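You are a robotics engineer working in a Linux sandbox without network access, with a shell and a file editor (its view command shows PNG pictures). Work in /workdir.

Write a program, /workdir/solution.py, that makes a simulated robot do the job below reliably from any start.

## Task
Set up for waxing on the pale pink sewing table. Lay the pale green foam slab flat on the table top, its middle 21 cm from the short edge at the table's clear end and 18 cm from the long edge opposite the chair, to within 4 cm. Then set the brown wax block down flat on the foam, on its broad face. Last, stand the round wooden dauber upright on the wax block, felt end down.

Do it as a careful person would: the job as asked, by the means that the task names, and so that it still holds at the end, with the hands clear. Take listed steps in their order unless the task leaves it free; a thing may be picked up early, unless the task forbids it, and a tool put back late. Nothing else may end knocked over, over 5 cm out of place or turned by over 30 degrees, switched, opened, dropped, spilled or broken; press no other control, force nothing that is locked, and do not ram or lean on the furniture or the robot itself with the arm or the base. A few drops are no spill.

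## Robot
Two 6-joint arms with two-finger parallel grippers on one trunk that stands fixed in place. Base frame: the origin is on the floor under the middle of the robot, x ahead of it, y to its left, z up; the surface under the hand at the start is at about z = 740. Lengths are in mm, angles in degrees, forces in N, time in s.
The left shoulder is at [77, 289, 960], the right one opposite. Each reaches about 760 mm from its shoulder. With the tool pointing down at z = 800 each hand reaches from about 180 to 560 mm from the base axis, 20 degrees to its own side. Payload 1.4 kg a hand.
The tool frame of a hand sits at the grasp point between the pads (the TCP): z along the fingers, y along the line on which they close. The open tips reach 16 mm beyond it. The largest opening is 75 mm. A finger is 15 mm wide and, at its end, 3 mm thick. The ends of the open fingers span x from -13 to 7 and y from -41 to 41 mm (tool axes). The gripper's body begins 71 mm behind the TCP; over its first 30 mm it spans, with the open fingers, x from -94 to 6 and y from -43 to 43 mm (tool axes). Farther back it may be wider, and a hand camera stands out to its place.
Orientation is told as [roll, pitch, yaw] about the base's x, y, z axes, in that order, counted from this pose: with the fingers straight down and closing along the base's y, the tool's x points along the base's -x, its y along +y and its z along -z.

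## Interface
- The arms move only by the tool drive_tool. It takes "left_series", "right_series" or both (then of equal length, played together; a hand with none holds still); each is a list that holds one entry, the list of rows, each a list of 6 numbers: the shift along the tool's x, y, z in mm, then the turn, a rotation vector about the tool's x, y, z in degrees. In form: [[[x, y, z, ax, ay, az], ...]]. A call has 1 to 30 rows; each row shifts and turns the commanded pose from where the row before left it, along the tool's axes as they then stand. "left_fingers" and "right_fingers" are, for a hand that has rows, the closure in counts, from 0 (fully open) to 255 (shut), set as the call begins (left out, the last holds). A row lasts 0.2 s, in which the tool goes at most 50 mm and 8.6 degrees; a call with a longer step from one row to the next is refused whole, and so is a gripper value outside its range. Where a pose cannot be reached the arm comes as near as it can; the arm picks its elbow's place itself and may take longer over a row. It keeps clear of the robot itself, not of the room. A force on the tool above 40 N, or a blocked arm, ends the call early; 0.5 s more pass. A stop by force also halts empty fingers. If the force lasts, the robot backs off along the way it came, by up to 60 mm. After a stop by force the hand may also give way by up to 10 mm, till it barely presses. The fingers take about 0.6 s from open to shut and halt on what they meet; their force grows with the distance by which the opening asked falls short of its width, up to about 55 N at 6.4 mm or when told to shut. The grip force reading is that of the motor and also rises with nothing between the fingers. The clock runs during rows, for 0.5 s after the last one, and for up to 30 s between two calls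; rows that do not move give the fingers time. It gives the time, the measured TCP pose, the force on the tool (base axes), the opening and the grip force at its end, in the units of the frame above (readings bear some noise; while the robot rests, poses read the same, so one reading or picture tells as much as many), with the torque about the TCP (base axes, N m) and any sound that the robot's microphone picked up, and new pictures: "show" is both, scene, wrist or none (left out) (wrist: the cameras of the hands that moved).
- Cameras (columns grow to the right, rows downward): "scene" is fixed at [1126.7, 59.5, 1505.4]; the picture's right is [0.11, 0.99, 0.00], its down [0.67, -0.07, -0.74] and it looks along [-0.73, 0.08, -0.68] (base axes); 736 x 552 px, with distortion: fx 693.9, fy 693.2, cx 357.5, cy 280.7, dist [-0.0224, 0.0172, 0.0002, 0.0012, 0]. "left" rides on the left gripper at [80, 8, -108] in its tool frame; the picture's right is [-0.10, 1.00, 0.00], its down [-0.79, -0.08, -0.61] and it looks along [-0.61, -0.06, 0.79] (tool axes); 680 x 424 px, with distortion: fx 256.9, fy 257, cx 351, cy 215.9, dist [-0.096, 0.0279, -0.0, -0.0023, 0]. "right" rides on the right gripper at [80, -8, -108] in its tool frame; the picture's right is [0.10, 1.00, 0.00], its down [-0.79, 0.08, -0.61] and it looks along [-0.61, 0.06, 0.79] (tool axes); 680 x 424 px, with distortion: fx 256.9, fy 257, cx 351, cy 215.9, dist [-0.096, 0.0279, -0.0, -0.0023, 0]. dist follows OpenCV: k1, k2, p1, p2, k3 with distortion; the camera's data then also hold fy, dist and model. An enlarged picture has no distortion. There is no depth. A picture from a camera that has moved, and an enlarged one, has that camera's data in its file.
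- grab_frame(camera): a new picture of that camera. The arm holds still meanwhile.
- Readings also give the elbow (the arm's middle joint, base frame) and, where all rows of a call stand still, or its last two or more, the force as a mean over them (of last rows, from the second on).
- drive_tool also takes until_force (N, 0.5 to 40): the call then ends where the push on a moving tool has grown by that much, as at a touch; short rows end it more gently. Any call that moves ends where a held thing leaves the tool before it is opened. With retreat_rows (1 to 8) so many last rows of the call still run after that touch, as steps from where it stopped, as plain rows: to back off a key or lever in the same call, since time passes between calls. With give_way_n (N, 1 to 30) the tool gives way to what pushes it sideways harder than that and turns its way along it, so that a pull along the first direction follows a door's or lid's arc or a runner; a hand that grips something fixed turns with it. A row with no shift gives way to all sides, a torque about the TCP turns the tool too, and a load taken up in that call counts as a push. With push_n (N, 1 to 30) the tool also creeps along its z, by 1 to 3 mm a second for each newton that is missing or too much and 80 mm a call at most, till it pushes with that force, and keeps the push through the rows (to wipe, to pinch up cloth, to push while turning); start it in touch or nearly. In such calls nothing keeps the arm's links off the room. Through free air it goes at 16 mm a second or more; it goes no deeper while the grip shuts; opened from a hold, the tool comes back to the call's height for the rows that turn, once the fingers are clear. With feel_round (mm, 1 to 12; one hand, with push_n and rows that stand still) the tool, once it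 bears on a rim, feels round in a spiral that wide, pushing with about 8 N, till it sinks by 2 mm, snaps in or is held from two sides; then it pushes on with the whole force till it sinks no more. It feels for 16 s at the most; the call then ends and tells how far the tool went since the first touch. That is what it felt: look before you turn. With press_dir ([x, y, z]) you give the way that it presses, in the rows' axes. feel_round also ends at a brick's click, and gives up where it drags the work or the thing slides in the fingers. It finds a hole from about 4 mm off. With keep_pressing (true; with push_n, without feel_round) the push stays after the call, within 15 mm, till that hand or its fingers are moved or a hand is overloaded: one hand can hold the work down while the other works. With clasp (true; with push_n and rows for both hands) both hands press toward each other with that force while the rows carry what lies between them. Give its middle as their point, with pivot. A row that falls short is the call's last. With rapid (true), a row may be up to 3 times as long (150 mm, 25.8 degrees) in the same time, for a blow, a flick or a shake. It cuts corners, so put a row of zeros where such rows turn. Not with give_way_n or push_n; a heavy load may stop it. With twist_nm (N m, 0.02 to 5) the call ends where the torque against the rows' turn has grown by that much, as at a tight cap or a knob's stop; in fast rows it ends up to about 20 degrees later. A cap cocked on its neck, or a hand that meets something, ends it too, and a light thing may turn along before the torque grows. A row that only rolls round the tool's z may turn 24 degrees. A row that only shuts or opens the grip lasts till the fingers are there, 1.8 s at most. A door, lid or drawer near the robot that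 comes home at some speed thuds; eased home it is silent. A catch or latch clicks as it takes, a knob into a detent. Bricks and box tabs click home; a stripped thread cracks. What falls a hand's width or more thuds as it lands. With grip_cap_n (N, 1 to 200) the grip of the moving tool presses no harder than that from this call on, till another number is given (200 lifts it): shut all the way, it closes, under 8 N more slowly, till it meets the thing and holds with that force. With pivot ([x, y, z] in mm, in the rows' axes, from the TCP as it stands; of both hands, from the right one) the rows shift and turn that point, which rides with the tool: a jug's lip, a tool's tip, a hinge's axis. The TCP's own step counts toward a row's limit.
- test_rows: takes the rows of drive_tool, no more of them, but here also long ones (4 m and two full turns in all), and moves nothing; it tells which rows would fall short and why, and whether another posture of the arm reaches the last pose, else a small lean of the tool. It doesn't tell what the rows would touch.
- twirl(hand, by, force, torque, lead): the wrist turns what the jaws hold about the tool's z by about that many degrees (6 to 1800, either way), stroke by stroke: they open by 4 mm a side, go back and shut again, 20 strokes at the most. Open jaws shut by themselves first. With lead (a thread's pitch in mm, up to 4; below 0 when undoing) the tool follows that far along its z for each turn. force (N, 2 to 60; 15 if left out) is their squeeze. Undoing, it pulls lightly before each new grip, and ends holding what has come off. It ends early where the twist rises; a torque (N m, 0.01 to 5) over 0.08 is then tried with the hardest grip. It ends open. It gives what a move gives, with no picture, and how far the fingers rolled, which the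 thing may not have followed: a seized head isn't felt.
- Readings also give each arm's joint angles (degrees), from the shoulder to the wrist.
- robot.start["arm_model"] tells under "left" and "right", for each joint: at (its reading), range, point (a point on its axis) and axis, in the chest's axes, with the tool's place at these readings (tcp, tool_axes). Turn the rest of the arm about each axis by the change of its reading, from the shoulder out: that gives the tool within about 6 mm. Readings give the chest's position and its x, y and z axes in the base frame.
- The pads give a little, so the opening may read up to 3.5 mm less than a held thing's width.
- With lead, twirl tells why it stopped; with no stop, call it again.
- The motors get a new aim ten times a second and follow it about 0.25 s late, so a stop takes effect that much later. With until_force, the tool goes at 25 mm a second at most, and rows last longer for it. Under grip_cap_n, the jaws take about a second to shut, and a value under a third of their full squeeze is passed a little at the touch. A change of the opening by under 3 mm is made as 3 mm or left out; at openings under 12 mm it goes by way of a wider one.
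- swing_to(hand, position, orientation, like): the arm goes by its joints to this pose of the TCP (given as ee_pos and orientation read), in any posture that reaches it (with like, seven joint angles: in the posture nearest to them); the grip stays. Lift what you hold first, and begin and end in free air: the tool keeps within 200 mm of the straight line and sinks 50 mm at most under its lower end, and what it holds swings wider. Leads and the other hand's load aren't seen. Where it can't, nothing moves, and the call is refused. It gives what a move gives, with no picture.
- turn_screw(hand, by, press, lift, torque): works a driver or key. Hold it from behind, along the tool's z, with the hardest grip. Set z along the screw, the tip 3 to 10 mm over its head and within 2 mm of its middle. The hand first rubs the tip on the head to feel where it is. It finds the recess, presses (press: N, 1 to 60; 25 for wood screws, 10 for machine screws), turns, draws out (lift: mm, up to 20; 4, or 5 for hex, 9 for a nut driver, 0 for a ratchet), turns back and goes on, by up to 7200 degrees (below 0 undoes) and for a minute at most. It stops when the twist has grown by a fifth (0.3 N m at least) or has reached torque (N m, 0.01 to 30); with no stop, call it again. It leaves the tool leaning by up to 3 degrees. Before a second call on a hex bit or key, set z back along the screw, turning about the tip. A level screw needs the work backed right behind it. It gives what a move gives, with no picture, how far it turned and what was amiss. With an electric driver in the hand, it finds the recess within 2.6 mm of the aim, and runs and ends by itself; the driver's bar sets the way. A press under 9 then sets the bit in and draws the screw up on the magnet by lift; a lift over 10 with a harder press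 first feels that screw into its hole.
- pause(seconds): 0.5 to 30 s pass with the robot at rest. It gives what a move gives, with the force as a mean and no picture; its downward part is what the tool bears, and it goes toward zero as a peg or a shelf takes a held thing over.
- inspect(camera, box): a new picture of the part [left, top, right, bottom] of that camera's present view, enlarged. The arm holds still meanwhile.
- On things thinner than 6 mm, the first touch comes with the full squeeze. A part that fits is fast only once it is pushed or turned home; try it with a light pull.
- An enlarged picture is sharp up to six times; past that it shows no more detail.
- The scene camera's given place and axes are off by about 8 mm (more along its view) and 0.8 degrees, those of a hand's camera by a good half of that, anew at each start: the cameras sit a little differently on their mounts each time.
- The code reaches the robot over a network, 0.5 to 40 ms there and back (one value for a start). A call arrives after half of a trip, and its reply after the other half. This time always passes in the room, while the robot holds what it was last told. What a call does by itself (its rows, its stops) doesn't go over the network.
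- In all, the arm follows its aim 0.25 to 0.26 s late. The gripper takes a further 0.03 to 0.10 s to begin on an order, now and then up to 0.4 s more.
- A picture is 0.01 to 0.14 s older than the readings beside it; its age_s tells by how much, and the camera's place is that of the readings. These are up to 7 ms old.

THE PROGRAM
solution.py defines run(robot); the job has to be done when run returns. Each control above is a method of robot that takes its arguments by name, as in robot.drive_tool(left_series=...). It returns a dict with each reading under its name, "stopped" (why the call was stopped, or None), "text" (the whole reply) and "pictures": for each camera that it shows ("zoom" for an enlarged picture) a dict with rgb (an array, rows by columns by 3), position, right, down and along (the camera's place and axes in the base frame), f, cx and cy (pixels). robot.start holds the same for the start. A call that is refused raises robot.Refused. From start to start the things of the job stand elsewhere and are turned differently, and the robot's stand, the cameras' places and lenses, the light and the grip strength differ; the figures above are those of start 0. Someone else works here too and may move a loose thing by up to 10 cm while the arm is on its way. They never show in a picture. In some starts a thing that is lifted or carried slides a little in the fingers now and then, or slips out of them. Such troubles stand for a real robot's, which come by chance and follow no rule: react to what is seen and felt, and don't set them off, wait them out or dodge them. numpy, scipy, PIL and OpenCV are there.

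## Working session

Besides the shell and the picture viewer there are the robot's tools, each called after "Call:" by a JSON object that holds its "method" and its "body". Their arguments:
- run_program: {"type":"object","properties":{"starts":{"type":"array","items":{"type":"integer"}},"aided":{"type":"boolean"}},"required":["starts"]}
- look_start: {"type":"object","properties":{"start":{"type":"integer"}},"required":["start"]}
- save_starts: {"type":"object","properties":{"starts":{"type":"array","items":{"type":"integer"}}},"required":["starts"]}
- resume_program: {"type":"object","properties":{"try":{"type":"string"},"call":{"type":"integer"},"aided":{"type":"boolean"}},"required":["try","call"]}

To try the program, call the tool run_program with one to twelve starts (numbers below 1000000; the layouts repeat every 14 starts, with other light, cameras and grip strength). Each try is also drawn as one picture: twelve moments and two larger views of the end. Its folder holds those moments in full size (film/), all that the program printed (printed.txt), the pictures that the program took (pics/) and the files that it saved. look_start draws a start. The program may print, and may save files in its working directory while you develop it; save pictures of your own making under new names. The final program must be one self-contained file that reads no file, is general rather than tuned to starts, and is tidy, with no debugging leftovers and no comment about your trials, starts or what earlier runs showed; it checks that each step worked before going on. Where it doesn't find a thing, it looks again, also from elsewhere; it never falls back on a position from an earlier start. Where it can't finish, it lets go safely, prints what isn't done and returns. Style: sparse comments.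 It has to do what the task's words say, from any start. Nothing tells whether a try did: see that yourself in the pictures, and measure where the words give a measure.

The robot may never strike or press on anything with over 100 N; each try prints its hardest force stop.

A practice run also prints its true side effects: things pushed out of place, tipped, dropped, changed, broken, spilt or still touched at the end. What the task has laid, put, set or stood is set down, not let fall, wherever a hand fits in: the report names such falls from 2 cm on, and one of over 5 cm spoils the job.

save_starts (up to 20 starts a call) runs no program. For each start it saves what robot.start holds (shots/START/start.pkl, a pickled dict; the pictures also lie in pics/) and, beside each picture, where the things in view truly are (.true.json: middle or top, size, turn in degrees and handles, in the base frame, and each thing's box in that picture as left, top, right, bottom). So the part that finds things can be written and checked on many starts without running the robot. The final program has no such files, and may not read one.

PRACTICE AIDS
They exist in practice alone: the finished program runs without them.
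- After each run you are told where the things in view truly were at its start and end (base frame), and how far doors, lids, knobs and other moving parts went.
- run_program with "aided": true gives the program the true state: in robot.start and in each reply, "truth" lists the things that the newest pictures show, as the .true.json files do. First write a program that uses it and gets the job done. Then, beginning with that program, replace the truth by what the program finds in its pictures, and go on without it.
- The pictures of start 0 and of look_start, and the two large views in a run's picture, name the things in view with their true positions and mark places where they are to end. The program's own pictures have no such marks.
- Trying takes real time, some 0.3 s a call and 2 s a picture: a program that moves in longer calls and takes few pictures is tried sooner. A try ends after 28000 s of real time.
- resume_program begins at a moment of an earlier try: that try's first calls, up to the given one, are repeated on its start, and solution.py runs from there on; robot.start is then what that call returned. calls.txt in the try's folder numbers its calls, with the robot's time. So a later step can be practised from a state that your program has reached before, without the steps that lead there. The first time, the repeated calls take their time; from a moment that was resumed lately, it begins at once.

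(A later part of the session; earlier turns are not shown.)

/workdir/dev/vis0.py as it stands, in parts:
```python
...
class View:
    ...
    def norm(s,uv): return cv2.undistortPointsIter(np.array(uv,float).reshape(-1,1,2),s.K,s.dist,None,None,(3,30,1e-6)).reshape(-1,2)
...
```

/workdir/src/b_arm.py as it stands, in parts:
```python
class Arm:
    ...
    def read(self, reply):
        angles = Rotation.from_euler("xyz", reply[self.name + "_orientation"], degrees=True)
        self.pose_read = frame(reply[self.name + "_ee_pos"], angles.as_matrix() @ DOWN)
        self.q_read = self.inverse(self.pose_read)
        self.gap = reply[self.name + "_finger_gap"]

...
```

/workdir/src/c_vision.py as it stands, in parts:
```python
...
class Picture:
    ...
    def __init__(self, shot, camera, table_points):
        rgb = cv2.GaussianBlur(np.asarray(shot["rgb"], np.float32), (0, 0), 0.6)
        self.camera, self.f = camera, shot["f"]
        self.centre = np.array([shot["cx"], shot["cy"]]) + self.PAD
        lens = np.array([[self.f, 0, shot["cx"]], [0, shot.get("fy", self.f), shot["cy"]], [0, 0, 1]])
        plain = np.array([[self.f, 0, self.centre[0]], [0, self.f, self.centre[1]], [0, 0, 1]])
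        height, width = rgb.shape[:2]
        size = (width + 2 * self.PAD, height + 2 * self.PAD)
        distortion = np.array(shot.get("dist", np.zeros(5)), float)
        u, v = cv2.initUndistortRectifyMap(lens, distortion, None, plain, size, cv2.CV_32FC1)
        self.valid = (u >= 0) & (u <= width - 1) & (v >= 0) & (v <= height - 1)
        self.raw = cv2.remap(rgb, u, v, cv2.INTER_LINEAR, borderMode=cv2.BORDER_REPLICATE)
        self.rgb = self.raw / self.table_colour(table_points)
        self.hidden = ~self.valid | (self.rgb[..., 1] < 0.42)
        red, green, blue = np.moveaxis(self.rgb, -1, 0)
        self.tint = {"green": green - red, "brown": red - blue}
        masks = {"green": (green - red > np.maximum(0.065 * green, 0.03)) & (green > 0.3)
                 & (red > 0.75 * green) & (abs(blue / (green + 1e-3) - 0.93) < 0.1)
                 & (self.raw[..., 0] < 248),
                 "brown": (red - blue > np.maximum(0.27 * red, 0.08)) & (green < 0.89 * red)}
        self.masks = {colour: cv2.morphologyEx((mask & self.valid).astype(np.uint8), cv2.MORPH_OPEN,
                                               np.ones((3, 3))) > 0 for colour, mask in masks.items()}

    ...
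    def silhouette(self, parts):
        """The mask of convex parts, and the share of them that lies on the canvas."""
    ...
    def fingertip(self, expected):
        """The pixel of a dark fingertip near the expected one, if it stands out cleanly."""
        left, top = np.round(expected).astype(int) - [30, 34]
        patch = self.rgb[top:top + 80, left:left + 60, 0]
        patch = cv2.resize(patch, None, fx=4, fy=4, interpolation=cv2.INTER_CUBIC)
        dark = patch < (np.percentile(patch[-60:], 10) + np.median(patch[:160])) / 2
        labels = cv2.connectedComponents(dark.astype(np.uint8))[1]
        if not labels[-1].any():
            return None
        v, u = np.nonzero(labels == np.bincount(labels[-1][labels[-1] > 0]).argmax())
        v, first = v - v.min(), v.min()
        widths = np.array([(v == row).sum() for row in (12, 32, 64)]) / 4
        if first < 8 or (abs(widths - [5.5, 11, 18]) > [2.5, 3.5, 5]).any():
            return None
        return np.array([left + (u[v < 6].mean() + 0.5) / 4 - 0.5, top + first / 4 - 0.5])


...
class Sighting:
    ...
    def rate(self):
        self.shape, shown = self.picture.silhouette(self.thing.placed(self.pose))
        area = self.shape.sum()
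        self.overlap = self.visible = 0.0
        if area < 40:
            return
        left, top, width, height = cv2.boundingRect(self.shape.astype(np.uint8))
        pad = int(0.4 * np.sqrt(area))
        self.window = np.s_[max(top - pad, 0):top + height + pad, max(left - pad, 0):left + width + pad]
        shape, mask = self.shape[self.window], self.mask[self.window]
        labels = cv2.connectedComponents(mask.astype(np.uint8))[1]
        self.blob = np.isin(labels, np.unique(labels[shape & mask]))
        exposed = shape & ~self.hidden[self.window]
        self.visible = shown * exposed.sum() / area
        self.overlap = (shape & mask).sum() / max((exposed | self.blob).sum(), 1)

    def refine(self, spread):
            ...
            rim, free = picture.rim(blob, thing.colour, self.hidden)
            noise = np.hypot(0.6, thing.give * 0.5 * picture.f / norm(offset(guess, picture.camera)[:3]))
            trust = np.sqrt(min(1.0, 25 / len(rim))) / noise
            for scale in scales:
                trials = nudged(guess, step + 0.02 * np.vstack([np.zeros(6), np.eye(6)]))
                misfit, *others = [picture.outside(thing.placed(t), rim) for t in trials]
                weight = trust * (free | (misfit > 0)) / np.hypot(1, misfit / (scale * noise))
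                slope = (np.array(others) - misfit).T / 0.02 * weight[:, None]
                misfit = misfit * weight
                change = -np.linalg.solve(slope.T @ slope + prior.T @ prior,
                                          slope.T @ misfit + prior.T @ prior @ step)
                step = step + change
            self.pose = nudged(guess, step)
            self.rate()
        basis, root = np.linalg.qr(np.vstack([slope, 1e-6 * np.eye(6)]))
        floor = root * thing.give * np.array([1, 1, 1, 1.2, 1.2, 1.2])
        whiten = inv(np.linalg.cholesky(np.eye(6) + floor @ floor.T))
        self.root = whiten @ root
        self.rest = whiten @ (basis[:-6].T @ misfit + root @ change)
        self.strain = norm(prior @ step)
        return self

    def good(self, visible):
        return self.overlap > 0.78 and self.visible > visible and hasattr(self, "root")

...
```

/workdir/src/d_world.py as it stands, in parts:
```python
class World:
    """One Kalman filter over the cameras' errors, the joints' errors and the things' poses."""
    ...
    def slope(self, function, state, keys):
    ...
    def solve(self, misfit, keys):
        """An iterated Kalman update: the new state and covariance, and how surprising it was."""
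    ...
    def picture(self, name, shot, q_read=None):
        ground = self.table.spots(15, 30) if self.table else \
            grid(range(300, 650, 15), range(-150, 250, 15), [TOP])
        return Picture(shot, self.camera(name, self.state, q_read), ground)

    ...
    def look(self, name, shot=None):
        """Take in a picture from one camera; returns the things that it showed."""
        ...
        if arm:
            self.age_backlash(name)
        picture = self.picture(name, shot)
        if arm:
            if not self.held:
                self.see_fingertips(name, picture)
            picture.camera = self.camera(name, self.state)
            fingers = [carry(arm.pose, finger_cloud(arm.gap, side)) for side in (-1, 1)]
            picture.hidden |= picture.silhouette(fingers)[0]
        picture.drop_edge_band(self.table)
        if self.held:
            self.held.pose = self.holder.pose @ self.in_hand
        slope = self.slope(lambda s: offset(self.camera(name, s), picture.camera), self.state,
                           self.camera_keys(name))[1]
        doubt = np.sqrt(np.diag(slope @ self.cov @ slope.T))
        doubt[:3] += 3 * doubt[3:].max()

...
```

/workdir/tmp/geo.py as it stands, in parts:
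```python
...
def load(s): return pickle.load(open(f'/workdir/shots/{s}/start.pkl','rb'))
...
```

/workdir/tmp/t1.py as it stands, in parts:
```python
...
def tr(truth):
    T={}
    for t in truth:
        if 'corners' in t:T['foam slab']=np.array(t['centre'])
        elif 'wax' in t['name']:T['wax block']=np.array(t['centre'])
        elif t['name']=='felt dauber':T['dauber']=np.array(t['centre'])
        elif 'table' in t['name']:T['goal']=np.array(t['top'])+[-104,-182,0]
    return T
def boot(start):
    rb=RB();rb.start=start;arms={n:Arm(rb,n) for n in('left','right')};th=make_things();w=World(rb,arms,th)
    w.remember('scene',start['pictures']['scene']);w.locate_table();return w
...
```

View /workdir/tmp/a.png

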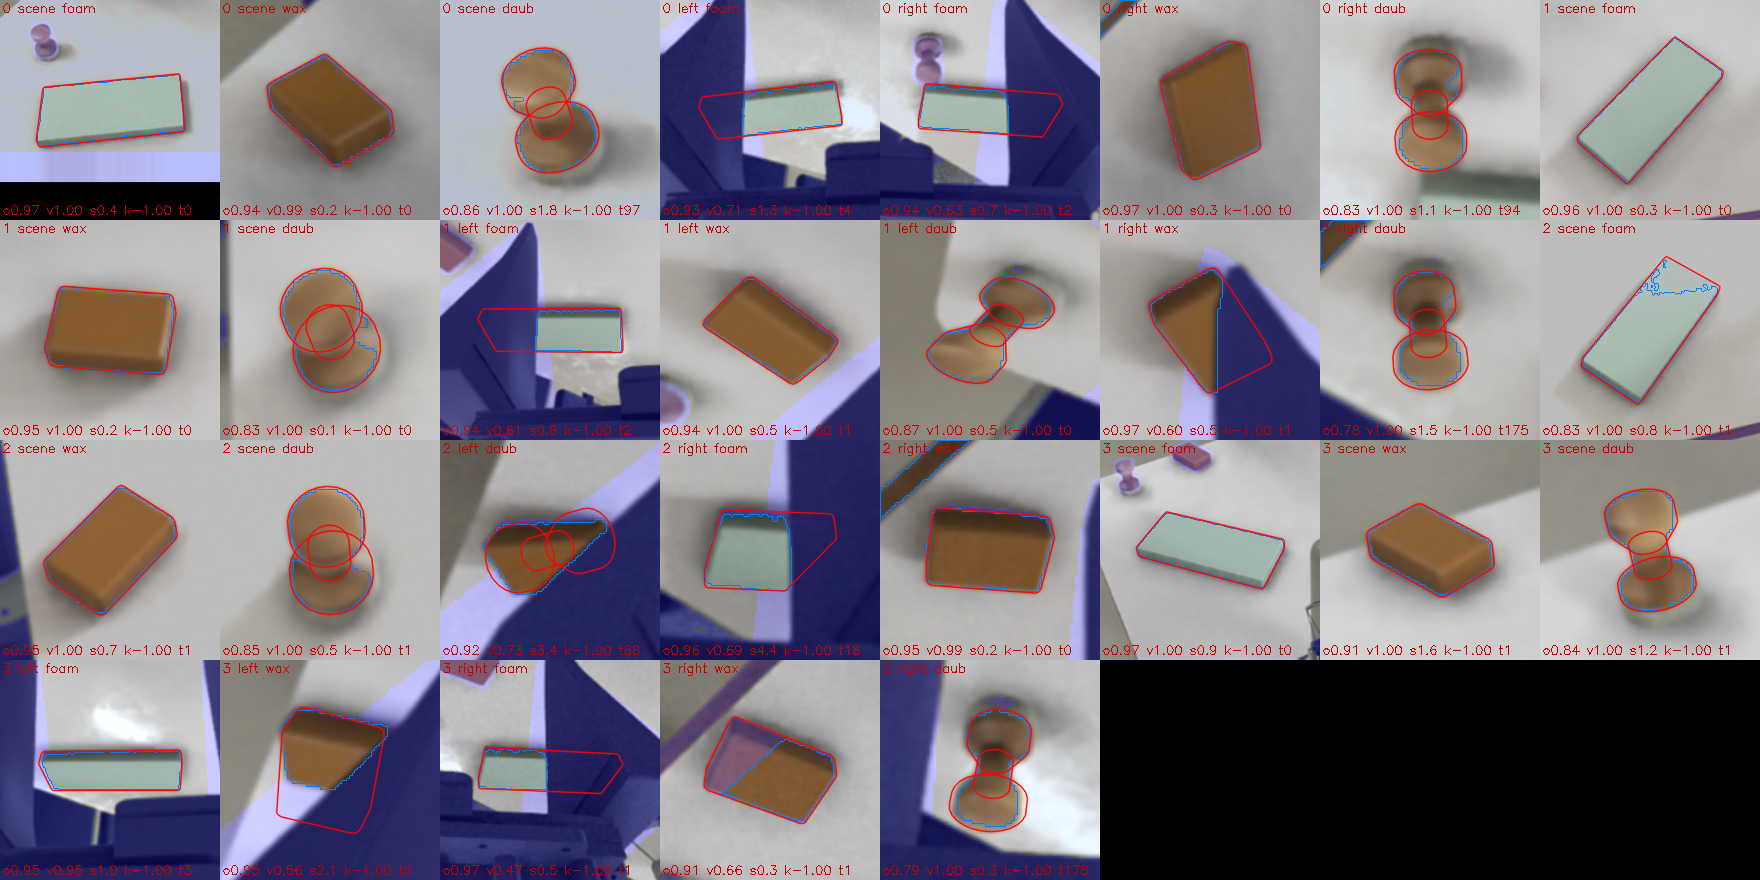

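```bash
cd /workdir; python3 - <<'E'
s=open('src/c_vision.py').read()
s=s.replace("(red - blue > np.maximum(0.27 * red, 0.08)) & (green < 0.89 * red)","(red - blue > np.maximum(0.2 * red, 0.07)) & (green < 0.925 * red)")
s=s.replace("""        exposed = shape & ~self.hidden[self.window]
""","""        exposed = shape & ~self.hidden[self.window]
        if self.thing.colour == "green":
            exposed &= ~self.picture.glare[self.window]
""")
s=s.replace("""        red, green, blue = np.moveaxis""","""        self.glare = self.raw[..., 0] >= 248
        red, green, blue = np.moveaxis""").replace("""(abs(blue / (green + 1e-3) - 0.93) < 0.1)
                 & (self.raw[..., 0] < 248),""","""(abs(blue / (green + 1e-3) - 0.93) < 0.1) & ~self.glare,""")
s=s.replace("""                misfit = misfit * weight
                change = -np.linalg.solve(slope.T @ slope + prior.T @ prior,
                                          slope.T @ misfit + prior.T @ prior @ step)
""","""                change = -np.linalg.solve(slope.T @ slope + prior.T @ prior,
                                          slope.T @ (misfit * weight) + prior.T @ prior @ step)
""").replace("basis[:-6].T @ misfit + root","basis[:-6].T @ (misfit * weight) + root")
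s=s.replace("""        self.strain = norm(prior @ step)
""","""        self.strain = norm(prior @ step)
        self.slack = np.average(np.minimum(abs(misfit) / noise, 3), weights=(free | (misfit > 0)) + 1e-3)
        red, _, blue = picture.rgb[self.shape & self.mask].T
        self.richness = np.median(1 - blue / red) if len(red) else 0.0
""")
s=s.replace("""        if first < 8 or""","""        WID.append(widths)
        if first < 8 or""")
open('src/c_vision.py','w').write(s)
s=open('src/d_world.py').read()
s=s.replace("picture.hidden |= picture.silhouette(fingers)[0]","picture.hidden |= picture.silhouette(fingers)[0] & (picture.rgb[..., 1] < 0.6)")
open('src/d_world.py','w').write(s)
E
cat > tmp/t2.py <<'E'
import t1
from t1 import *
t1.WID=[]
np.set_printoptions(precision=2)
out=pickle.load(open('/workdir/tmp/cal3.pkl','rb')) if 0 else None
S={}
for s in (0,1,4,5,10,13):
    L=pickle.load(open(f'/workdir/runs/005_start{s}/log.pkl','rb'));w=boot(L[0]['r']);T=tr(L[0]['r']['truth'])
    f=World.fuse
    def fuse(name,sg):
        ok=f(w,name,sg);t=sg.thing
        if t.pose is not None and t.name in T:S.setdefault((t.name,name=='scene',bool(norm(t.middle-T[t.name])<40 and t.tilt<10)),[]).append([sg.overlap,sg.visible,sg.strain,sg.slack,sg.richness])
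        return ok
    w.fuse=fuse
    for e in L:
        r=e['r']
        if 'left_ee_pos' not in r: continue
        for a in w.arms.values():a.read(r)
        for c in('scene','left','right'):
            if c in r['pictures']: w.look(c,r['pictures'][c])
    print(s,[t.middle-T[t.name] for t in w.things],[round(t.tilt) for t in w.things],[w.state[w.part[h,'mount']][:3] for h in w.arms],w.tips_seen.values())
for k,v in sorted(S.items()): print(k,len(v));print(np.percentile(v,[0,5,50,95,100],axis=0).T)
print(np.percentile(t1.WID,[5,25,50,75,95],axis=0).T)
E
cd tmp; time python3 t2.py
```

```text
0 [array([-10.11,   3.8 ,  -0.46]), array([-10.14,   2.79,   0.58]), array([-10.42,   3.57,   0.04])] [1, 0, 0] [array([0.6 , 3.56, 6.34]), array([-0.88, -4.12,  2.65])] dict_values([4, 4, 4, 3])
1 [array([-1.29, -8.93, -0.02]), array([-4.2 , -5.19,  0.17]), array([-6.36, -6.01, -0.24])] [0, 0, 0] [array([-1.66, -1.17,  3.93]), array([-0.52, -4.5 ,  3.64])] dict_values([4, 4, 4, 4])
4 [array([-3.78, -3.38,  0.82]), array([-5.07,  0.96,  0.39]), array([-6.59, -0.19, -0.68])] [2, 0, 0] [array([ 2.97,  4.76, -8.83]), array([ 0.06, -0.36, -4.07])] dict_values([3, 4, 4, 4])
5 [array([ 2.01, 14.8 , -0.19]), array([ 0.76, 12.36,  0.32]), array([ 5.82, 14.07, -0.22])] [0, 0, 0] [array([-2.52, -0.24,  9.13]), array([ 0.45, -2.78, -0.39])] dict_values([4, 4, 4, 4])
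10 [array([ 7.41, 25.33,  1.14]), array([ 8.46, 17.48, -0.53]), array([12.92, 20.59,  1.14])] [5, 0, 179] [array([ 0.65,  5.32, -6.29]), array([-1.05, -3.22,  0.39])] dict_values([4, 4, 4, 4])
13 [array([ 24.41, -59.04,  -6.51]), array([7.23, 4.44, 0.3 ]), array([ 7.14,  6.66, -0.05])] [24, 0, 0] [array([3.66, 1.95, 3.07]), array([ 5.66, -3.37, -4.76])] dict_values([4, 4, 3, 4])
('dauber', False, False) 26
[[0.78 0.83 0.89 0.9  0.91]
 [0.8  0.86 1.   1.   1.  ]
 [0.29 0.48 0.76 3.86 5.33]
 [0.33 0.5  1.02 1.66 1.94]
 [0.38 0.4  0.42 0.48 0.59]]
('dauber', False, True) 101
[[0.8  0.85 0.91 0.95 0.96]
 [0.53 0.85 1.   1.   1.  ]
 [0.09 0.2  0.41 1.35 2.64]
 [0.11 0.17 0.25 0.44 0.56]
 [0.36 0.37 0.41 0.43 0.44]]
('dauber', True, False) 11
[[0.89 0.89 0.93 0.94 0.94]
 [1.   1.   1.   1.   1.  ]
 [0.29 0.43 0.72 2.02 2.02]
 [0.45 0.48 0.79 0.84 0.87]
 [0.4  0.4  0.4  0.42 0.42]]
('dauber', True, True) 31
[[0.89 0.89 0.9  0.91 0.92]
 [1.   1.   1.   1.   1.  ]
 [0.22 0.22 0.68 1.06 1.12]
 [0.16 0.16 0.22 0.35 0.36]
 [0.41 0.41 0.42 0.42 0.42]]
('foam slab', False, False) 2
[[ 0.9   0.9   0.93  0.95  0.95]
 [ 0.56  0.57  0.59  0.62  0.62]
 [ 3.4   3.53  4.73  5.94  6.07]
 [ 0.71  0.78  1.41  2.03  2.1 ]
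 [-0.07 -0.07 -0.07 -0.07 -0.07]]
('foam slab', False, True) 137
[[ 0.86  0.9   0.95  0.98  0.99]
 [ 0.39  0.56  0.92  1.    1.  ]
 [ 0.05  0.12  0.39  1.68  4.56]
 [ 0.22  0.24  0.39  0.66  1.13]
 [-0.09 -0.08 -0.07 -0.04 -0.03]]
('foam slab', True, True) 42
[[ 0.78  0.79  0.95  0.98  0.98]
 [ 1.    1.    1.    1.    1.  ]
 [ 0.12  0.14  0.32  1.86  1.98]
 [ 0.17  0.18  0.24  1.09  2.12]
 [-0.09 -0.09 -0.07 -0.04 -0.04]]
('wax block', False, False) 1
[[0.86 0.86 0.86 0.86 0.86]
 [0.67 0.67 0.67 0.67 0.67]
 [1.5  1.5  1.5  1.5  1.5 ]
 [1.53 1.53 1.53 1.53 1.53]
 [0.61 0.61 0.61 0.61 0.61]]
('wax block', False, True) 118
[[0.9  0.95 0.97 0.98 0.99]
 [0.38 0.85 1.   1.   1.  ]
 [0.08 0.15 0.44 1.21 1.44]
 [0.12 0.14 0.24 0.51 1.89]
 [0.34 0.38 0.56 0.65 0.67]]
('wax block', True, True) 42
[[0.94 0.95 0.97 0.98 0.98]
 [0.62 1.   1.   1.   1.  ]
 [0.11 0.13 0.27 0.67 1.07]
 [0.11 0.12 0.16 0.19 0.21]
 [0.53 0.56 0.61 0.64 0.66]]
[[ 4.5   7.    7.75  8.25 23.12]
 [ 8.19 11.5  12.75 14.25 37.25]
 [10.75 18.44 20.75 25.12 49.  ]]
real	0m56.684s
user	0m54.932s
sys	0m4.098s
```

```bash
cd /workdir; ls; wc -l src/*; cat src/a_geometry.py src/b_arm.py
```

```text
dev
pics
runs
shots
solution.py
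src
start0
tmp
  121 src/a_geometry.py
  127 src/b_arm.py
  316 src/c_vision.py
  233 src/d_world.py
  797 total
"""Set up for waxing: foam slab on its spot, wax block on the foam, dauber on the wax.

Lengths are in mm, angles in degrees; a pose is a 4 x 4 matrix.
"""
from itertools import product

import cv2
import numpy as np
from numpy.linalg import inv, norm
from scipy.linalg import block_diag
from scipy.ndimage import map_coordinates
from scipy.spatial.transform import Rotation

X, Y, Z = np.eye(3)
DOWN = np.diag([-1.0, 1.0, -1.0])
TOP = 740.0
FROM_SHORT_EDGE, FROM_BACK_EDGE = 210.0, 180.0
OPEN = 75.0

# The table's clear end in the table's own frame: back edge (opposite the chair), short edge,
# chair-side edge. The sewing machine stands on the other end.
OUTLINE = np.array([[900.0, 0.0], [0.0, 0.0], [68.0, -610.0], [900.0, -534.0]])
MACHINE_MIDDLE, MACHINE_SIZE = np.array([860.0, -305.0, 145.0]), np.array([500.0, 140.0, 290.0])


class Setback(Exception):
    """A step did not go as planned; the job looks again and goes on from what it sees."""


def unit(v):
    return v / np.maximum(norm(v, axis=-1, keepdims=True), 1e-9)


def turn(vector):
    vector = np.asarray(vector, float)
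    matrix = Rotation.from_rotvec(vector.reshape(-1, 3), degrees=True).as_matrix()
    return matrix.reshape(vector.shape + (3,))


def about(axis, degrees):
    return turn(np.asarray(degrees, float)[..., None] * axis)


def turn_vector(matrix):
    vector = Rotation.from_matrix(matrix.reshape(-1, 3, 3)).as_rotvec(degrees=True)
    return vector.reshape(matrix.shape[:-1])


def aligning(a, b):
    """The least turn that takes direction a to direction b."""
    axis = np.cross(a, b)
    degrees = np.degrees(np.arctan2(norm(axis, axis=-1), (a * b).sum(-1)))
    return about(unit(axis + [1e-8, 0, 0]), degrees)


def frame(position, rotation=np.eye(3)):
    position = np.asarray(position, float)
    pose = np.zeros(np.broadcast_shapes(position.shape[:-1], rotation.shape[:-2]) + (4, 4))
    pose[..., :3, :3], pose[..., :3, 3], pose[..., 3, 3] = rotation, position, 1.0
    return pose


def carry(pose, points):
    return points @ np.swapaxes(pose[..., :3, :3], -1, -2) + pose[..., None, :3, 3]


def nudged(pose, step):
    return frame(pose[..., :3, 3] + step[..., :3], turn(step[..., 3:]) @ pose[..., :3, :3])


def shifted(pose, shift):
    return frame(pose[..., :3, 3] + shift, pose[..., :3, :3])


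def offset(pose, start):
    rotation = pose[..., :3, :3] @ np.swapaxes(start[..., :3, :3], -1, -2)
    return np.concatenate([pose[..., :3, 3] - start[..., :3, 3], turn_vector(rotation)], -1)


def grid(*axes):
    return np.array(list(product(*axes)), float)


def box_distance(points, pose, size):
    beyond = np.abs((points - pose[:3, 3]) @ pose[:3, :3]) - np.asarray(size) / 2
    return norm(np.maximum(beyond, 0), axis=-1) + np.minimum(beyond.max(-1), 0)


def box_cloud(size, step):
    points = grid(*[np.linspace(-s / 2, s / 2, int(s / step) + 2) for s in size])
    return points[box_distance(points, np.eye(4), size) > -0.1]


def rounded_box(size, radius):
    fan = unit(grid(*[(0, 1)] * 3)[1:])
    octant = np.asarray(size) / 2 - radius + radius * fan
    return (grid(*[(-1, 1)] * 3)[:, None] * octant).reshape(-1, 3)


def lathe(*rings):
    around = about(Z, np.arange(0, 360, 15)) @ X
    return np.vstack([radius * around + height * Z for radius, height in rings])


def finger_cloud(gap, side):
    heights = np.arange(16.0, -57.0, -8.0)
    tails = np.interp(-heights, [-16, -2, 21, 32, 38], [-4, -21, -48, -72, -92])
    return np.array([[x, side * (gap / 2 + y), z]
                     for z, tail in zip(heights, tails)
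                     for x in np.linspace(tail, 6, int((6 - tail) / 14) + 2)
                     for y in np.array([0, 0.5, 1]) * (3 + 0.5 * (16 - z))])


def hand_cloud(gap):
    return np.vstack([finger_cloud(gap, -1), finger_cloud(gap, 1),
                      box_cloud([100, 86, 46], 22) + [-44, 0, -78],
                      box_cloud([130, 80, 120], 45) + [-70, 0, -180],
                      box_cloud([30, 40, 30], 20) + [82, 0, -113],
                      np.linspace([0, 0, -112], [60, 0, -112], 5)])


class Arm:
    """Kinematics and motion of one arm. Joint angles are true ones unless named as read."""

    LAG = np.array([0.15, 0.65, 0.5, 0.35, 0.2, 0.35])
    REFERENCE = np.array([0.0, 0.0, 90.0, 0.0, 90.0, 0.0])

    def __init__(self, robot, name):
        self.robot, self.name = robot, name
        start = robot.start
        model = start["arm_model"][name]
        moving = norm(model["axis"], axis=1) > 0.5
        chest = np.array(start["chest position"])
        self.limits = np.array(model["range"])[moving]
        self.limits[2, 0] = 20.0
        self.zero = np.array(model["at"])[moving]
        self.axes = unit(np.array(model["axis"])[moving])
        self.points = np.array(model["point"])[moving] + chest
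        self.tool = frame(model["tcp"] + chest, turn(turn_vector(np.array(model["tool_axes"]).T)))
        links = self.links(self.REFERENCE)
        self.axes = np.round([link[:3, :3] @ a for link, a in zip(links, self.axes)])
        self.points = np.array([carry(link, p)[0] for link, p in zip(links, self.points)])
        self.tool, self.zero = links[-1] @ self.tool, self.REFERENCE
        self.error = np.zeros(6)
        self.play = np.zeros(6)
        self.read(start)
        self.command = self.q_read
        self.mount = inv(self.pose_read) @ camera_pose(start["pictures"][name])

    def links(self, q):
        pose, links = np.eye(4), []
        for i, (axis, point) in enumerate(zip(self.axes, self.points)):
            rotation = about(axis, q[..., i] - self.zero[i])
            pose = pose @ frame(point - rotation @ point, rotation)
            links.append(pose)
        return links

    def forward(self, q):
        return self.links(q)[-1] @ self.tool

    def inverse(self, pose):
        """Joint angles for tool poses; those out of reach end up beyond the elbow's limit."""
        base, shoulder, elbow, wrist, swivel, roll = self.points
        hub = np.array([swivel[0], swivel[1], roll[2]])
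        motion = pose.reshape(-1, 4, 4) @ inv(self.tool)
        goal = carry(motion, hub)[:, 0] - base
        heading = np.degrees(np.arctan2(goal[:, 1], goal[:, 0]))
        planar = Rotation.from_matrix(about(Z, -heading) @ motion[:, :3, :3])
        pitch, swing, spin = planar.as_euler("YZX", degrees=True).T
        foot, upper, fore, hand = np.diff([base, shoulder, elbow, wrist, hub], axis=0) @ [1, 0, 1j]
        span = norm(goal[:, :2], axis=1) + 1j * goal[:, 2] - foot
        span -= hand * np.exp(-1j * np.radians(pitch))
        cosine = (abs(span) ** 2 - abs(upper) ** 2 - abs(fore) ** 2) / (2 * abs(upper * fore))
        bend = np.arccos(np.clip(cosine, -1, 1)) - np.angle(upper / fore)
        lift = np.degrees(np.angle((upper + fore * np.exp(-1j * bend)) / span))
        bend = np.degrees(bend)
        q = np.stack([heading, lift, bend, pitch - lift - bend, swing, spin], -1)
        return (self.zero + q * self.axes.sum(1)).reshape(pose.shape[:-2] + (6,))

    def room(self, q):
        """How far the tightest joint is from its limit."""
        q = q - self.error
        return np.minimum(q - self.limits[:, 0], self.limits[:, 1] - q).min(-1)

    def read(self, reply):
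        angles = Rotation.from_euler("xyz", reply[self.name + "_orientation"], degrees=True)
        self.pose_read = frame(reply[self.name + "_ee_pos"], angles.as_matrix() @ DOWN)
        self.q_read = self.inverse(self.pose_read)
        self.gap = reply[self.name + "_finger_gap"]

    @property
    def q(self):
        return self.q_read + self.error

    @property
    def pose(self):
        return self.forward(self.q)

    def line(self, start, goal):
        """The joint path of a straight move."""
        return self.inverse(nudged(start, np.linspace(0, 1, 9)[:, None] * offset(goal, start)))

    def drive(self, rows, **options):
        reply = self.robot.drive_tool(**{self.name + "_series": [rows.tolist()]}, **options)
        self.read(reply)
        if reply["stopped"]:
            self.command, self.play = self.q_read, np.zeros(6)
        return reply["stopped"]

    def follow(self, path, pace):
        """Run along a joint path at up to pace mm a row, leading each joint by its friction."""
        path = np.vstack([self.q_read, path[1:] - self.error])
        path = np.clip(path, self.limits[:, 0] - 1, self.limits[:, 1] + 1)
        poses = self.forward(path)
        steps = offset(poses[1:], poses[:-1])
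        effort = np.maximum(norm(steps[:, :3], axis=1), 6 * norm(steps[:, 3:], axis=1)) / pace
        effort = np.r_[0, np.cumsum(effort + 1e-6)]
        share = np.linspace(0, 1, int(1.25 * effort[-1]) + 3)[1:]
        share = (share + share ** 2 * (3 - 2 * share)) / 2
        aims = np.array([np.interp(share * effort[-1], effort, joint) for joint in path.T]).T
        sag = np.clip(self.q_read - self.command + self.LAG * self.play, -2.5, 2.5)
        commands, last = [self.command], self.q_read
        for aim in aims:
            self.play = np.clip(self.play + (aim - last) / 0.15, -1, 1)
            commands.append(aim + self.LAG * self.play - sag)
            last = aim
        self.command = commands[-1]
        poses = self.forward(np.array(commands + [self.command]))
        rows = offset(inv(poses[:-1]) @ poses[1:], np.eye(4))
        for part in np.array_split(rows, (len(rows) + 29) // 30):
            stopped = self.drive(part)
            if stopped:
                raise Setback(stopped)

    def reach(self, goal, pace=12.0, within=2.0, tries=3):
        """Move straight to a pose and trim what is left; returns the distance that remains."""
        for _ in range(tries):
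            self.follow(self.line(self.pose, goal), pace)
            miss = norm(offset(goal, self.pose)[:3])
            if miss < within:
                break
        return miss

    def fingers(self, gap, force=200):
        counts = int(round(255 * (1 - gap / OPEN)))
        return self.drive(np.zeros((6, 6)), grip_cap_n=force, **{self.name + "_fingers": counts})
```

```bash
cd /workdir; cat src/c_vision.py
```

```text
class Table:
    """The table's clear end: where it stands, and where the foam is to lie."""

    STEP = 4.0
    CORNER = np.array([-150.0, -700.0])
    CELLS = 350
    NORMALS = unit(np.diff(OUTLINE, axis=0)) @ np.array([[0.0, 1.0], [-1.0, 0.0]])

    def __init__(self, pictures):
        """Match the outline to the bright-to-dark edges of the pictures, seen from above."""
        cells = np.indices((self.CELLS, self.CELLS)).reshape(2, -1).T * self.STEP + self.CORNER
        points = np.c_[cells, np.full(len(cells), TOP)]
        slopes = sum(picture.slopes(points, self.CELLS) for picture in pictures)
        slopes = (slopes / np.maximum(1, norm(slopes, axis=-1, keepdims=True))).astype(np.float32)
        _, yaw, _ = max(self.match(slopes, yaw, 2.5) for yaw in np.arange(0, 360, 2.0))
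        self.fit, yaw, origin = max(self.match(slopes, yaw + d, 0.8) for d in np.arange(-2, 2.1, 0.25))
        self.pose = frame([*origin, TOP], about(Z, yaw))
        inward = [FROM_BACK_EDGE, FROM_SHORT_EDGE]
        self.goal = carry(self.pose, np.r_[np.linalg.solve(self.NORMALS[:2], inward), 0])[0]

    def match(self, slopes, yaw, blur):
        rotation = about(Z, yaw)[:2, :2]
        edges = np.array([np.linspace(a, b, 150)[12:-12] for a, b in zip(OUTLINE, OUTLINE[1:])])
        edges = edges @ rotation.T / self.STEP
        low = np.floor(edges.min((0, 1))) - 1
        cells = np.round(edges - low).astype(int)
        pattern = np.zeros((*cells.max((0, 1)) + 2, 2), np.float32)
        for edge, normal in zip(cells, self.NORMALS @ rotation.T):
            pattern[edge[:, 0], edge[:, 1]] = normal
        pad = 100
        padded = np.pad(slopes, [(pad, pad), (pad, pad), (0, 0)])
        score = cv2.GaussianBlur(cv2.matchTemplate(padded, pattern, cv2.TM_CCORR), (0, 0), blur)
        best = np.unravel_index(score.argmax(), score.shape)
        origin = (np.array(best) - pad - low) * self.STEP + self.CORNER
        return float(score.max()), float(yaw), tuple(origin)

    def inset(self, points):
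        """Distances inward from each of the three edges."""
        local = ((points - self.pose[:3, 3]) @ self.pose[:3, :3])[..., :2]
        return local @ self.NORMALS.T - (OUTLINE[:3] * self.NORMALS).sum(1)

    def spots(self, step, margin):
        points = carry(self.pose, grid(np.arange(0, 590, step), np.arange(-610, 0, step), [0]))
        return points[self.inset(points).min(1) > margin]

    def machine_distance(self, points):
        return box_distance(points, self.pose @ frame(MACHINE_MIDDLE), MACHINE_SIZE)


def camera_pose(shot):
    axes = np.array([shot["right"], shot["down"], shot["along"]], float).T
    return frame(shot["position"], turn(turn_vector(axes)))


class Picture:
    """An undistorted picture whose colours are taken relative to the table top's."""

    PAD = 40

    def __init__(self, shot, camera, table_points):
        rgb = cv2.GaussianBlur(np.asarray(shot["rgb"], np.float32), (0, 0), 0.6)
        self.camera, self.f = camera, shot["f"]
        self.centre = np.array([shot["cx"], shot["cy"]]) + self.PAD
        lens = np.array([[self.f, 0, shot["cx"]], [0, shot.get("fy", self.f), shot["cy"]], [0, 0, 1]])
        plain = np.array([[self.f, 0, self.centre[0]], [0, self.f, self.centre[1]], [0, 0, 1]])
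        height, width = rgb.shape[:2]
        size = (width + 2 * self.PAD, height + 2 * self.PAD)
        distortion = np.array(shot.get("dist", np.zeros(5)), float)
        u, v = cv2.initUndistortRectifyMap(lens, distortion, None, plain, size, cv2.CV_32FC1)
        self.valid = (u >= 0) & (u <= width - 1) & (v >= 0) & (v <= height - 1)
        self.raw = cv2.remap(rgb, u, v, cv2.INTER_LINEAR, borderMode=cv2.BORDER_REPLICATE)
        self.rgb = self.raw / self.table_colour(table_points)
        self.hidden = ~self.valid | (self.rgb[..., 1] < 0.42)
        self.glare = self.raw[..., 0] >= 248
        red, green, blue = np.moveaxis(self.rgb, -1, 0)
        self.tint = {"green": green - red, "brown": red - blue}
        masks = {"green": (green - red > np.maximum(0.065 * green, 0.03)) & (green > 0.3)
                 & (red > 0.75 * green) & (abs(blue / (green + 1e-3) - 0.93) < 0.1) & ~self.glare,
                 "brown": (red - blue > np.maximum(0.2 * red, 0.07)) & (green < 0.925 * red)}
        self.masks = {colour: cv2.morphologyEx((mask & self.valid).astype(np.uint8), cv2.MORPH_OPEN,
                                               np.ones((3, 3))) > 0 for colour, mask in masks.items()}

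    def table_colour(self, points):
        pixels = self.project(points)
        u, v = pixels[self.sample(self.valid, pixels) > 0.9].astype(int).T
        colours = (self.raw[v, u] if len(u) > 15 else self.raw[self.valid][::50]) + 1
        colours = colours[colours[:, 1] >= 0.7 * np.percentile(colours[:, 1], 80)]
        level = np.median(colours[:, 1])
        unclipped = colours[colours.max(1) < 249]
        if len(unclipped) > 0.15 * len(colours):
            colours = unclipped
        return level * np.median(colours / colours[:, 1:2], axis=0)

    def project(self, points):
        local = (points - self.camera[:3, 3]) @ self.camera[:3, :3]
        return self.centre + self.f * local[..., :2] / np.maximum(local[..., 2:], 5.0)

    def rays(self, pixels):
        flat = (pixels - self.centre) / self.f
        return np.c_[flat, np.ones(len(flat))] @ self.camera[:3, :3].T

    @staticmethod
    def sample(image, pixels):
        return map_coordinates(image, [pixels[..., 1], pixels[..., 0]], np.float32, order=1)

    def slopes(self, points, cells):
        """The brightness gradient over a square grid of points on the table's plane."""
        pixels = self.project(points).reshape(cells, cells, 2)
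        level = self.sample(self.rgb[..., 2], pixels)
        seen = cv2.erode((self.sample(self.valid, pixels) > 0.9).astype(np.uint8), np.ones((5, 5)))
        seen &= cv2.dilate(level, np.ones((5, 5))) > 0.6
        slopes = np.dstack(np.gradient(cv2.GaussianBlur(level, (0, 0), 0.7))) / 0.06
        return seen[..., None] * slopes / np.maximum(1, norm(slopes, axis=-1, keepdims=True))

    def hull(self, points):
        pixels = self.project(points)
        return pixels[cv2.convexHull(pixels.astype(np.float32), returnPoints=False)[:, 0]]

    def silhouette(self, parts):
        """The mask of convex parts, and the share of them that lies on the canvas."""
        mask = np.zeros(self.valid.shape, np.uint8)
        canvas = np.float32([[0, 0], [1, 0], [1, 1], [0, 1]]) * np.float32(mask.shape[::-1])
        shown = whole = 1e-6
        for part in parts:
            if carry(inv(self.camera), part)[:, 2].min() < 8:
                return np.zeros(mask.shape, bool), 0.0
            hull = self.hull(part).astype(np.float32)
            cv2.fillConvexPoly(mask, np.round(hull * 16).astype(np.int32), 1, shift=4)
            shown += cv2.intersectConvexConvex(hull, canvas)[0]
            whole += cv2.contourArea(hull)
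        return mask > 0, shown / whole

    def outside(self, parts, pixels):
        """Signed distances of pixels from the outline of convex parts."""
        distances = []
        for part in parts:
            hull = self.hull(part)
            normals = unit(np.roll(hull, -1, 0) - hull)[:, ::-1] * [1, -1]
            distances.append((pixels @ normals.T - (hull * normals).sum(1)).max(1))
        return np.min(distances, axis=0)

    def drop_edge_band(self, table):
        """The table's wooden edge is as brown as the wax; treat it as unknown ground."""
        v, u = np.nonzero(self.masks["brown"])
        eye, rays = self.camera[:3, 3], self.rays(np.c_[u, v])
        start = table.inset(eye)
        with np.errstate(divide="ignore", invalid="ignore"):
            depth = -start / (table.inset(eye + rays) - start)
            height = eye[2] + depth * rays[:, 2:]
        band = ((start < 0) & (depth > 0) & (height < TOP + 1)).any(1)
        self.masks["brown"][v[band], u[band]] = False
        self.hidden[v[band], u[band]] = True

    def rim(self, blob, colour, hidden):
        """Sub-pixel outline points of a blob, and which of them border on open background."""
        contours = cv2.findContours(blob.astype(np.uint8), cv2.RETR_EXTERNAL, cv2.CHAIN_APPROX_NONE)[0]
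        contours = [contour[:, 0].astype(float) for contour in contours]
        points = np.vstack(contours)
        normals = np.vstack([unit(np.roll(c, -3, 0) - np.roll(c, 3, 0))[:, ::-1] * [-1, 1]
                             for c in contours])
        stride = len(points) // 160 + 1
        points, normals = points[::stride], normals[::stride]
        across = points[:, None] + normals[:, None] * np.arange(-3, 4.1, 0.5)[:, None]
        profile = self.sample(self.tint[colour], across)
        inner, outer = profile[:, :4].max(1, keepdims=True), profile[:, -3:].mean(1, keepdims=True)
        filled = np.clip(2 * (profile - outer) / np.maximum(inner - outer, 1e-3) - 0.5, 0, 1)
        filled[:, :2] = 1
        free = (self.sample(hidden, across[:, -3:]).max(1) < 0.3) & (outer < 0.5 * inner)[:, 0]
        shift = np.where(free, 0.5 * filled.sum(1) - 2.9, -1.0)
        return points + normals * shift[:, None], free

    def fingertip(self, expected):
        """The pixel of a dark fingertip near the expected one, if it stands out cleanly."""
        left, top = np.round(expected).astype(int) - [30, 34]
        patch = self.rgb[top:top + 80, left:left + 60, 0]
        patch = cv2.resize(patch, None, fx=4, fy=4, interpolation=cv2.INTER_CUBIC)
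        dark = patch < (np.percentile(patch[-60:], 10) + np.median(patch[:160])) / 2
        labels = cv2.connectedComponents(dark.astype(np.uint8))[1]
        if not labels[-1].any():
            return None
        v, u = np.nonzero(labels == np.bincount(labels[-1][labels[-1] > 0]).argmax())
        v, first = v - v.min(), v.min()
        widths = np.array([(v == row).sum() for row in (12, 32, 64)]) / 4
        WID.append(widths)
        if first < 8 or (abs(widths - [5.5, 11, 18]) > [2.5, 3.5, 5]).any():
            return None
        return np.array([left + (u[v < 6].mean() + 0.5) / 4 - 0.5, top + first / 4 - 0.5])


class Thing:
    """A thing's shape, and what is known of its pose."""

    def __init__(self, name, colour, size, parts, stances, give):
        self.name, self.colour, self.size, self.parts = name, colour, np.array(size, float), parts
        self.stances, self.give = stances, give
        self.round = size[0] == size[1]
        self.cloud = lathe((19, -33), (18, -15), (16, 0), (16, 15), (16, 27), (6, 33)) \
            if self.round else box_cloud(size, 12)
        self.pose = None
        self.fresh = False

    @property
    def middle(self):
        return self.pose[:3, 3]

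    @property
    def tilt(self):
        up = self.pose[2, 2] if self.round else abs(self.pose[2, 2])
        return np.degrees(np.arccos(np.clip(up, -1, 1)))

    @property
    def foot(self):
        return carry(self.pose, self.cloud)[:, 2].min()

    def placed(self, pose):
        return [carry(pose, part) for part in self.parts]

    def depth(self, rotation):
        """How far the thing reaches below its middle when turned so."""
        return -(rotation[..., 2, :] @ self.cloud.T).min(-1)

    def covers(self, point, margin=0.0):
        """Whether a point lies over the thing's level top, by a margin."""
        local = (np.r_[point[:2], self.middle[2]] - self.middle) @ self.pose[:3, :3]
        return self.tilt < 20 and bool((abs(local[:2]) < self.size[:2] / 2 - margin).all())

    def like(self, pose, other):
        """Of the poses that look the same as this one, the nearest to the other."""
        if self.round:
            return frame(pose[:3, 3], aligning(other[:3, 2], pose[:3, 2]) @ other[:3, :3])
        twins = [pose @ np.diag([a, b, a * b, 1]) for a, b in grid((1, -1), (1, -1))]
        return max(twins, key=lambda twin: (twin * other)[:3, :3].sum())


def make_things():
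    flat = about(Z, np.arange(0, 180, 15))
    edgewise = np.vstack([flat @ about(X, 90), flat @ about(Y, 90)])
    lying = about(Z, np.arange(0, 360, 20)) @ about(Y, 93)
    wood = [lathe((17.9, -21.5), (17.9, -15.3), (8.7, -8.7)), lathe((8.7, -9), (8.7, 7)),
            lathe((8.7, 6.2), (15.8, 17.2), (15.8, 27.1), (9.5, 29.9), (1, 32))]
    return (Thing("foam slab", "green", [220, 92, 22], [rounded_box([220.5, 92.5, 22], 3.5)], flat, 1.2),
            Thing("wax block", "brown", [70, 45, 22], [rounded_box([69.4, 44.7, 22], 3.7)],
                  np.vstack([flat, edgewise]), 0.5),
            Thing("dauber", "brown", [38, 38, 66], wood,
                  np.vstack([[np.eye(3), about(X, 180)], lying]), 0.5))


class Sighting:
    """A thing's shape fitted to the outline of its colour in one picture."""

    def __init__(self, picture, thing, guess, taken):
        self.picture, self.thing, self.pose = picture, thing, guess
        self.mask = picture.masks[thing.colour] & ~taken
        self.hidden = (picture.hidden & ~self.mask) | taken
        self.rate()

    def rate(self):
        self.shape, shown = self.picture.silhouette(self.thing.placed(self.pose))
        area = self.shape.sum()
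        self.overlap = self.visible = 0.0
        if area < 40:
            return
        left, top, width, height = cv2.boundingRect(self.shape.astype(np.uint8))
        pad = int(0.4 * np.sqrt(area))
        self.window = np.s_[max(top - pad, 0):top + height + pad, max(left - pad, 0):left + width + pad]
        shape, mask = self.shape[self.window], self.mask[self.window]
        labels = cv2.connectedComponents(mask.astype(np.uint8))[1]
        self.blob = np.isin(labels, np.unique(labels[shape & mask]))
        exposed = shape & ~self.hidden[self.window]
        if self.thing.colour == "green":
            exposed &= ~self.picture.glare[self.window]
        self.visible = shown * exposed.sum() / area
        self.overlap = (shape & mask).sum() / max((exposed | self.blob).sum(), 1)

    def refine(self, spread):
        """Fit the pose; spread is a square root of the covariance of the guess."""
        guess, thing, picture = self.pose, self.thing, self.picture
        prior, step = inv(spread), np.zeros(6)
        for scales in ((30, 20, 12, 8, 5, 3), (3, 2, 1.5, 1, 1, 1)):
            if self.overlap < 0.05:
                return self
            blob = np.zeros_like(self.mask)
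            blob[self.window] = self.blob
            rim, free = picture.rim(blob, thing.colour, self.hidden)
            noise = np.hypot(0.6, thing.give * 0.5 * picture.f / norm(offset(guess, picture.camera)[:3]))
            trust = np.sqrt(min(1.0, 25 / len(rim))) / noise
            for scale in scales:
                trials = nudged(guess, step + 0.02 * np.vstack([np.zeros(6), np.eye(6)]))
                misfit, *others = [picture.outside(thing.placed(t), rim) for t in trials]
                weight = trust * (free | (misfit > 0)) / np.hypot(1, misfit / (scale * noise))
                slope = (np.array(others) - misfit).T / 0.02 * weight[:, None]
                change = -np.linalg.solve(slope.T @ slope + prior.T @ prior,
                                          slope.T @ (misfit * weight) + prior.T @ prior @ step)
                step = step + change
            self.pose = nudged(guess, step)
            self.rate()
        basis, root = np.linalg.qr(np.vstack([slope, 1e-6 * np.eye(6)]))
        floor = root * thing.give * np.array([1, 1, 1, 1.2, 1.2, 1.2])
        whiten = inv(np.linalg.cholesky(np.eye(6) + floor @ floor.T))
        self.root = whiten @ root
        self.rest = whiten @ (basis[:-6].T @ (misfit * weight) + root @ change)
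        self.strain = norm(prior @ step)
        self.slack = np.average(np.minimum(abs(misfit) / noise, 3), weights=(free | (misfit > 0)) + 1e-3)
        red, _, blue = picture.rgb[self.shape & self.mask].T
        self.richness = np.median(1 - blue / red) if len(red) else 0.0
        return self

    def good(self, visible):
        return self.overlap > 0.78 and self.visible > visible and hasattr(self, "root")

    def misfit(self, camera, pose):
        """How badly a camera pose and a pose of the thing explain this sighting, in sigmas."""
        seen = self.picture.camera @ inv(camera) @ pose
        return self.root @ offset(seen, self.thing.like(self.pose, seen)) + self.rest
```

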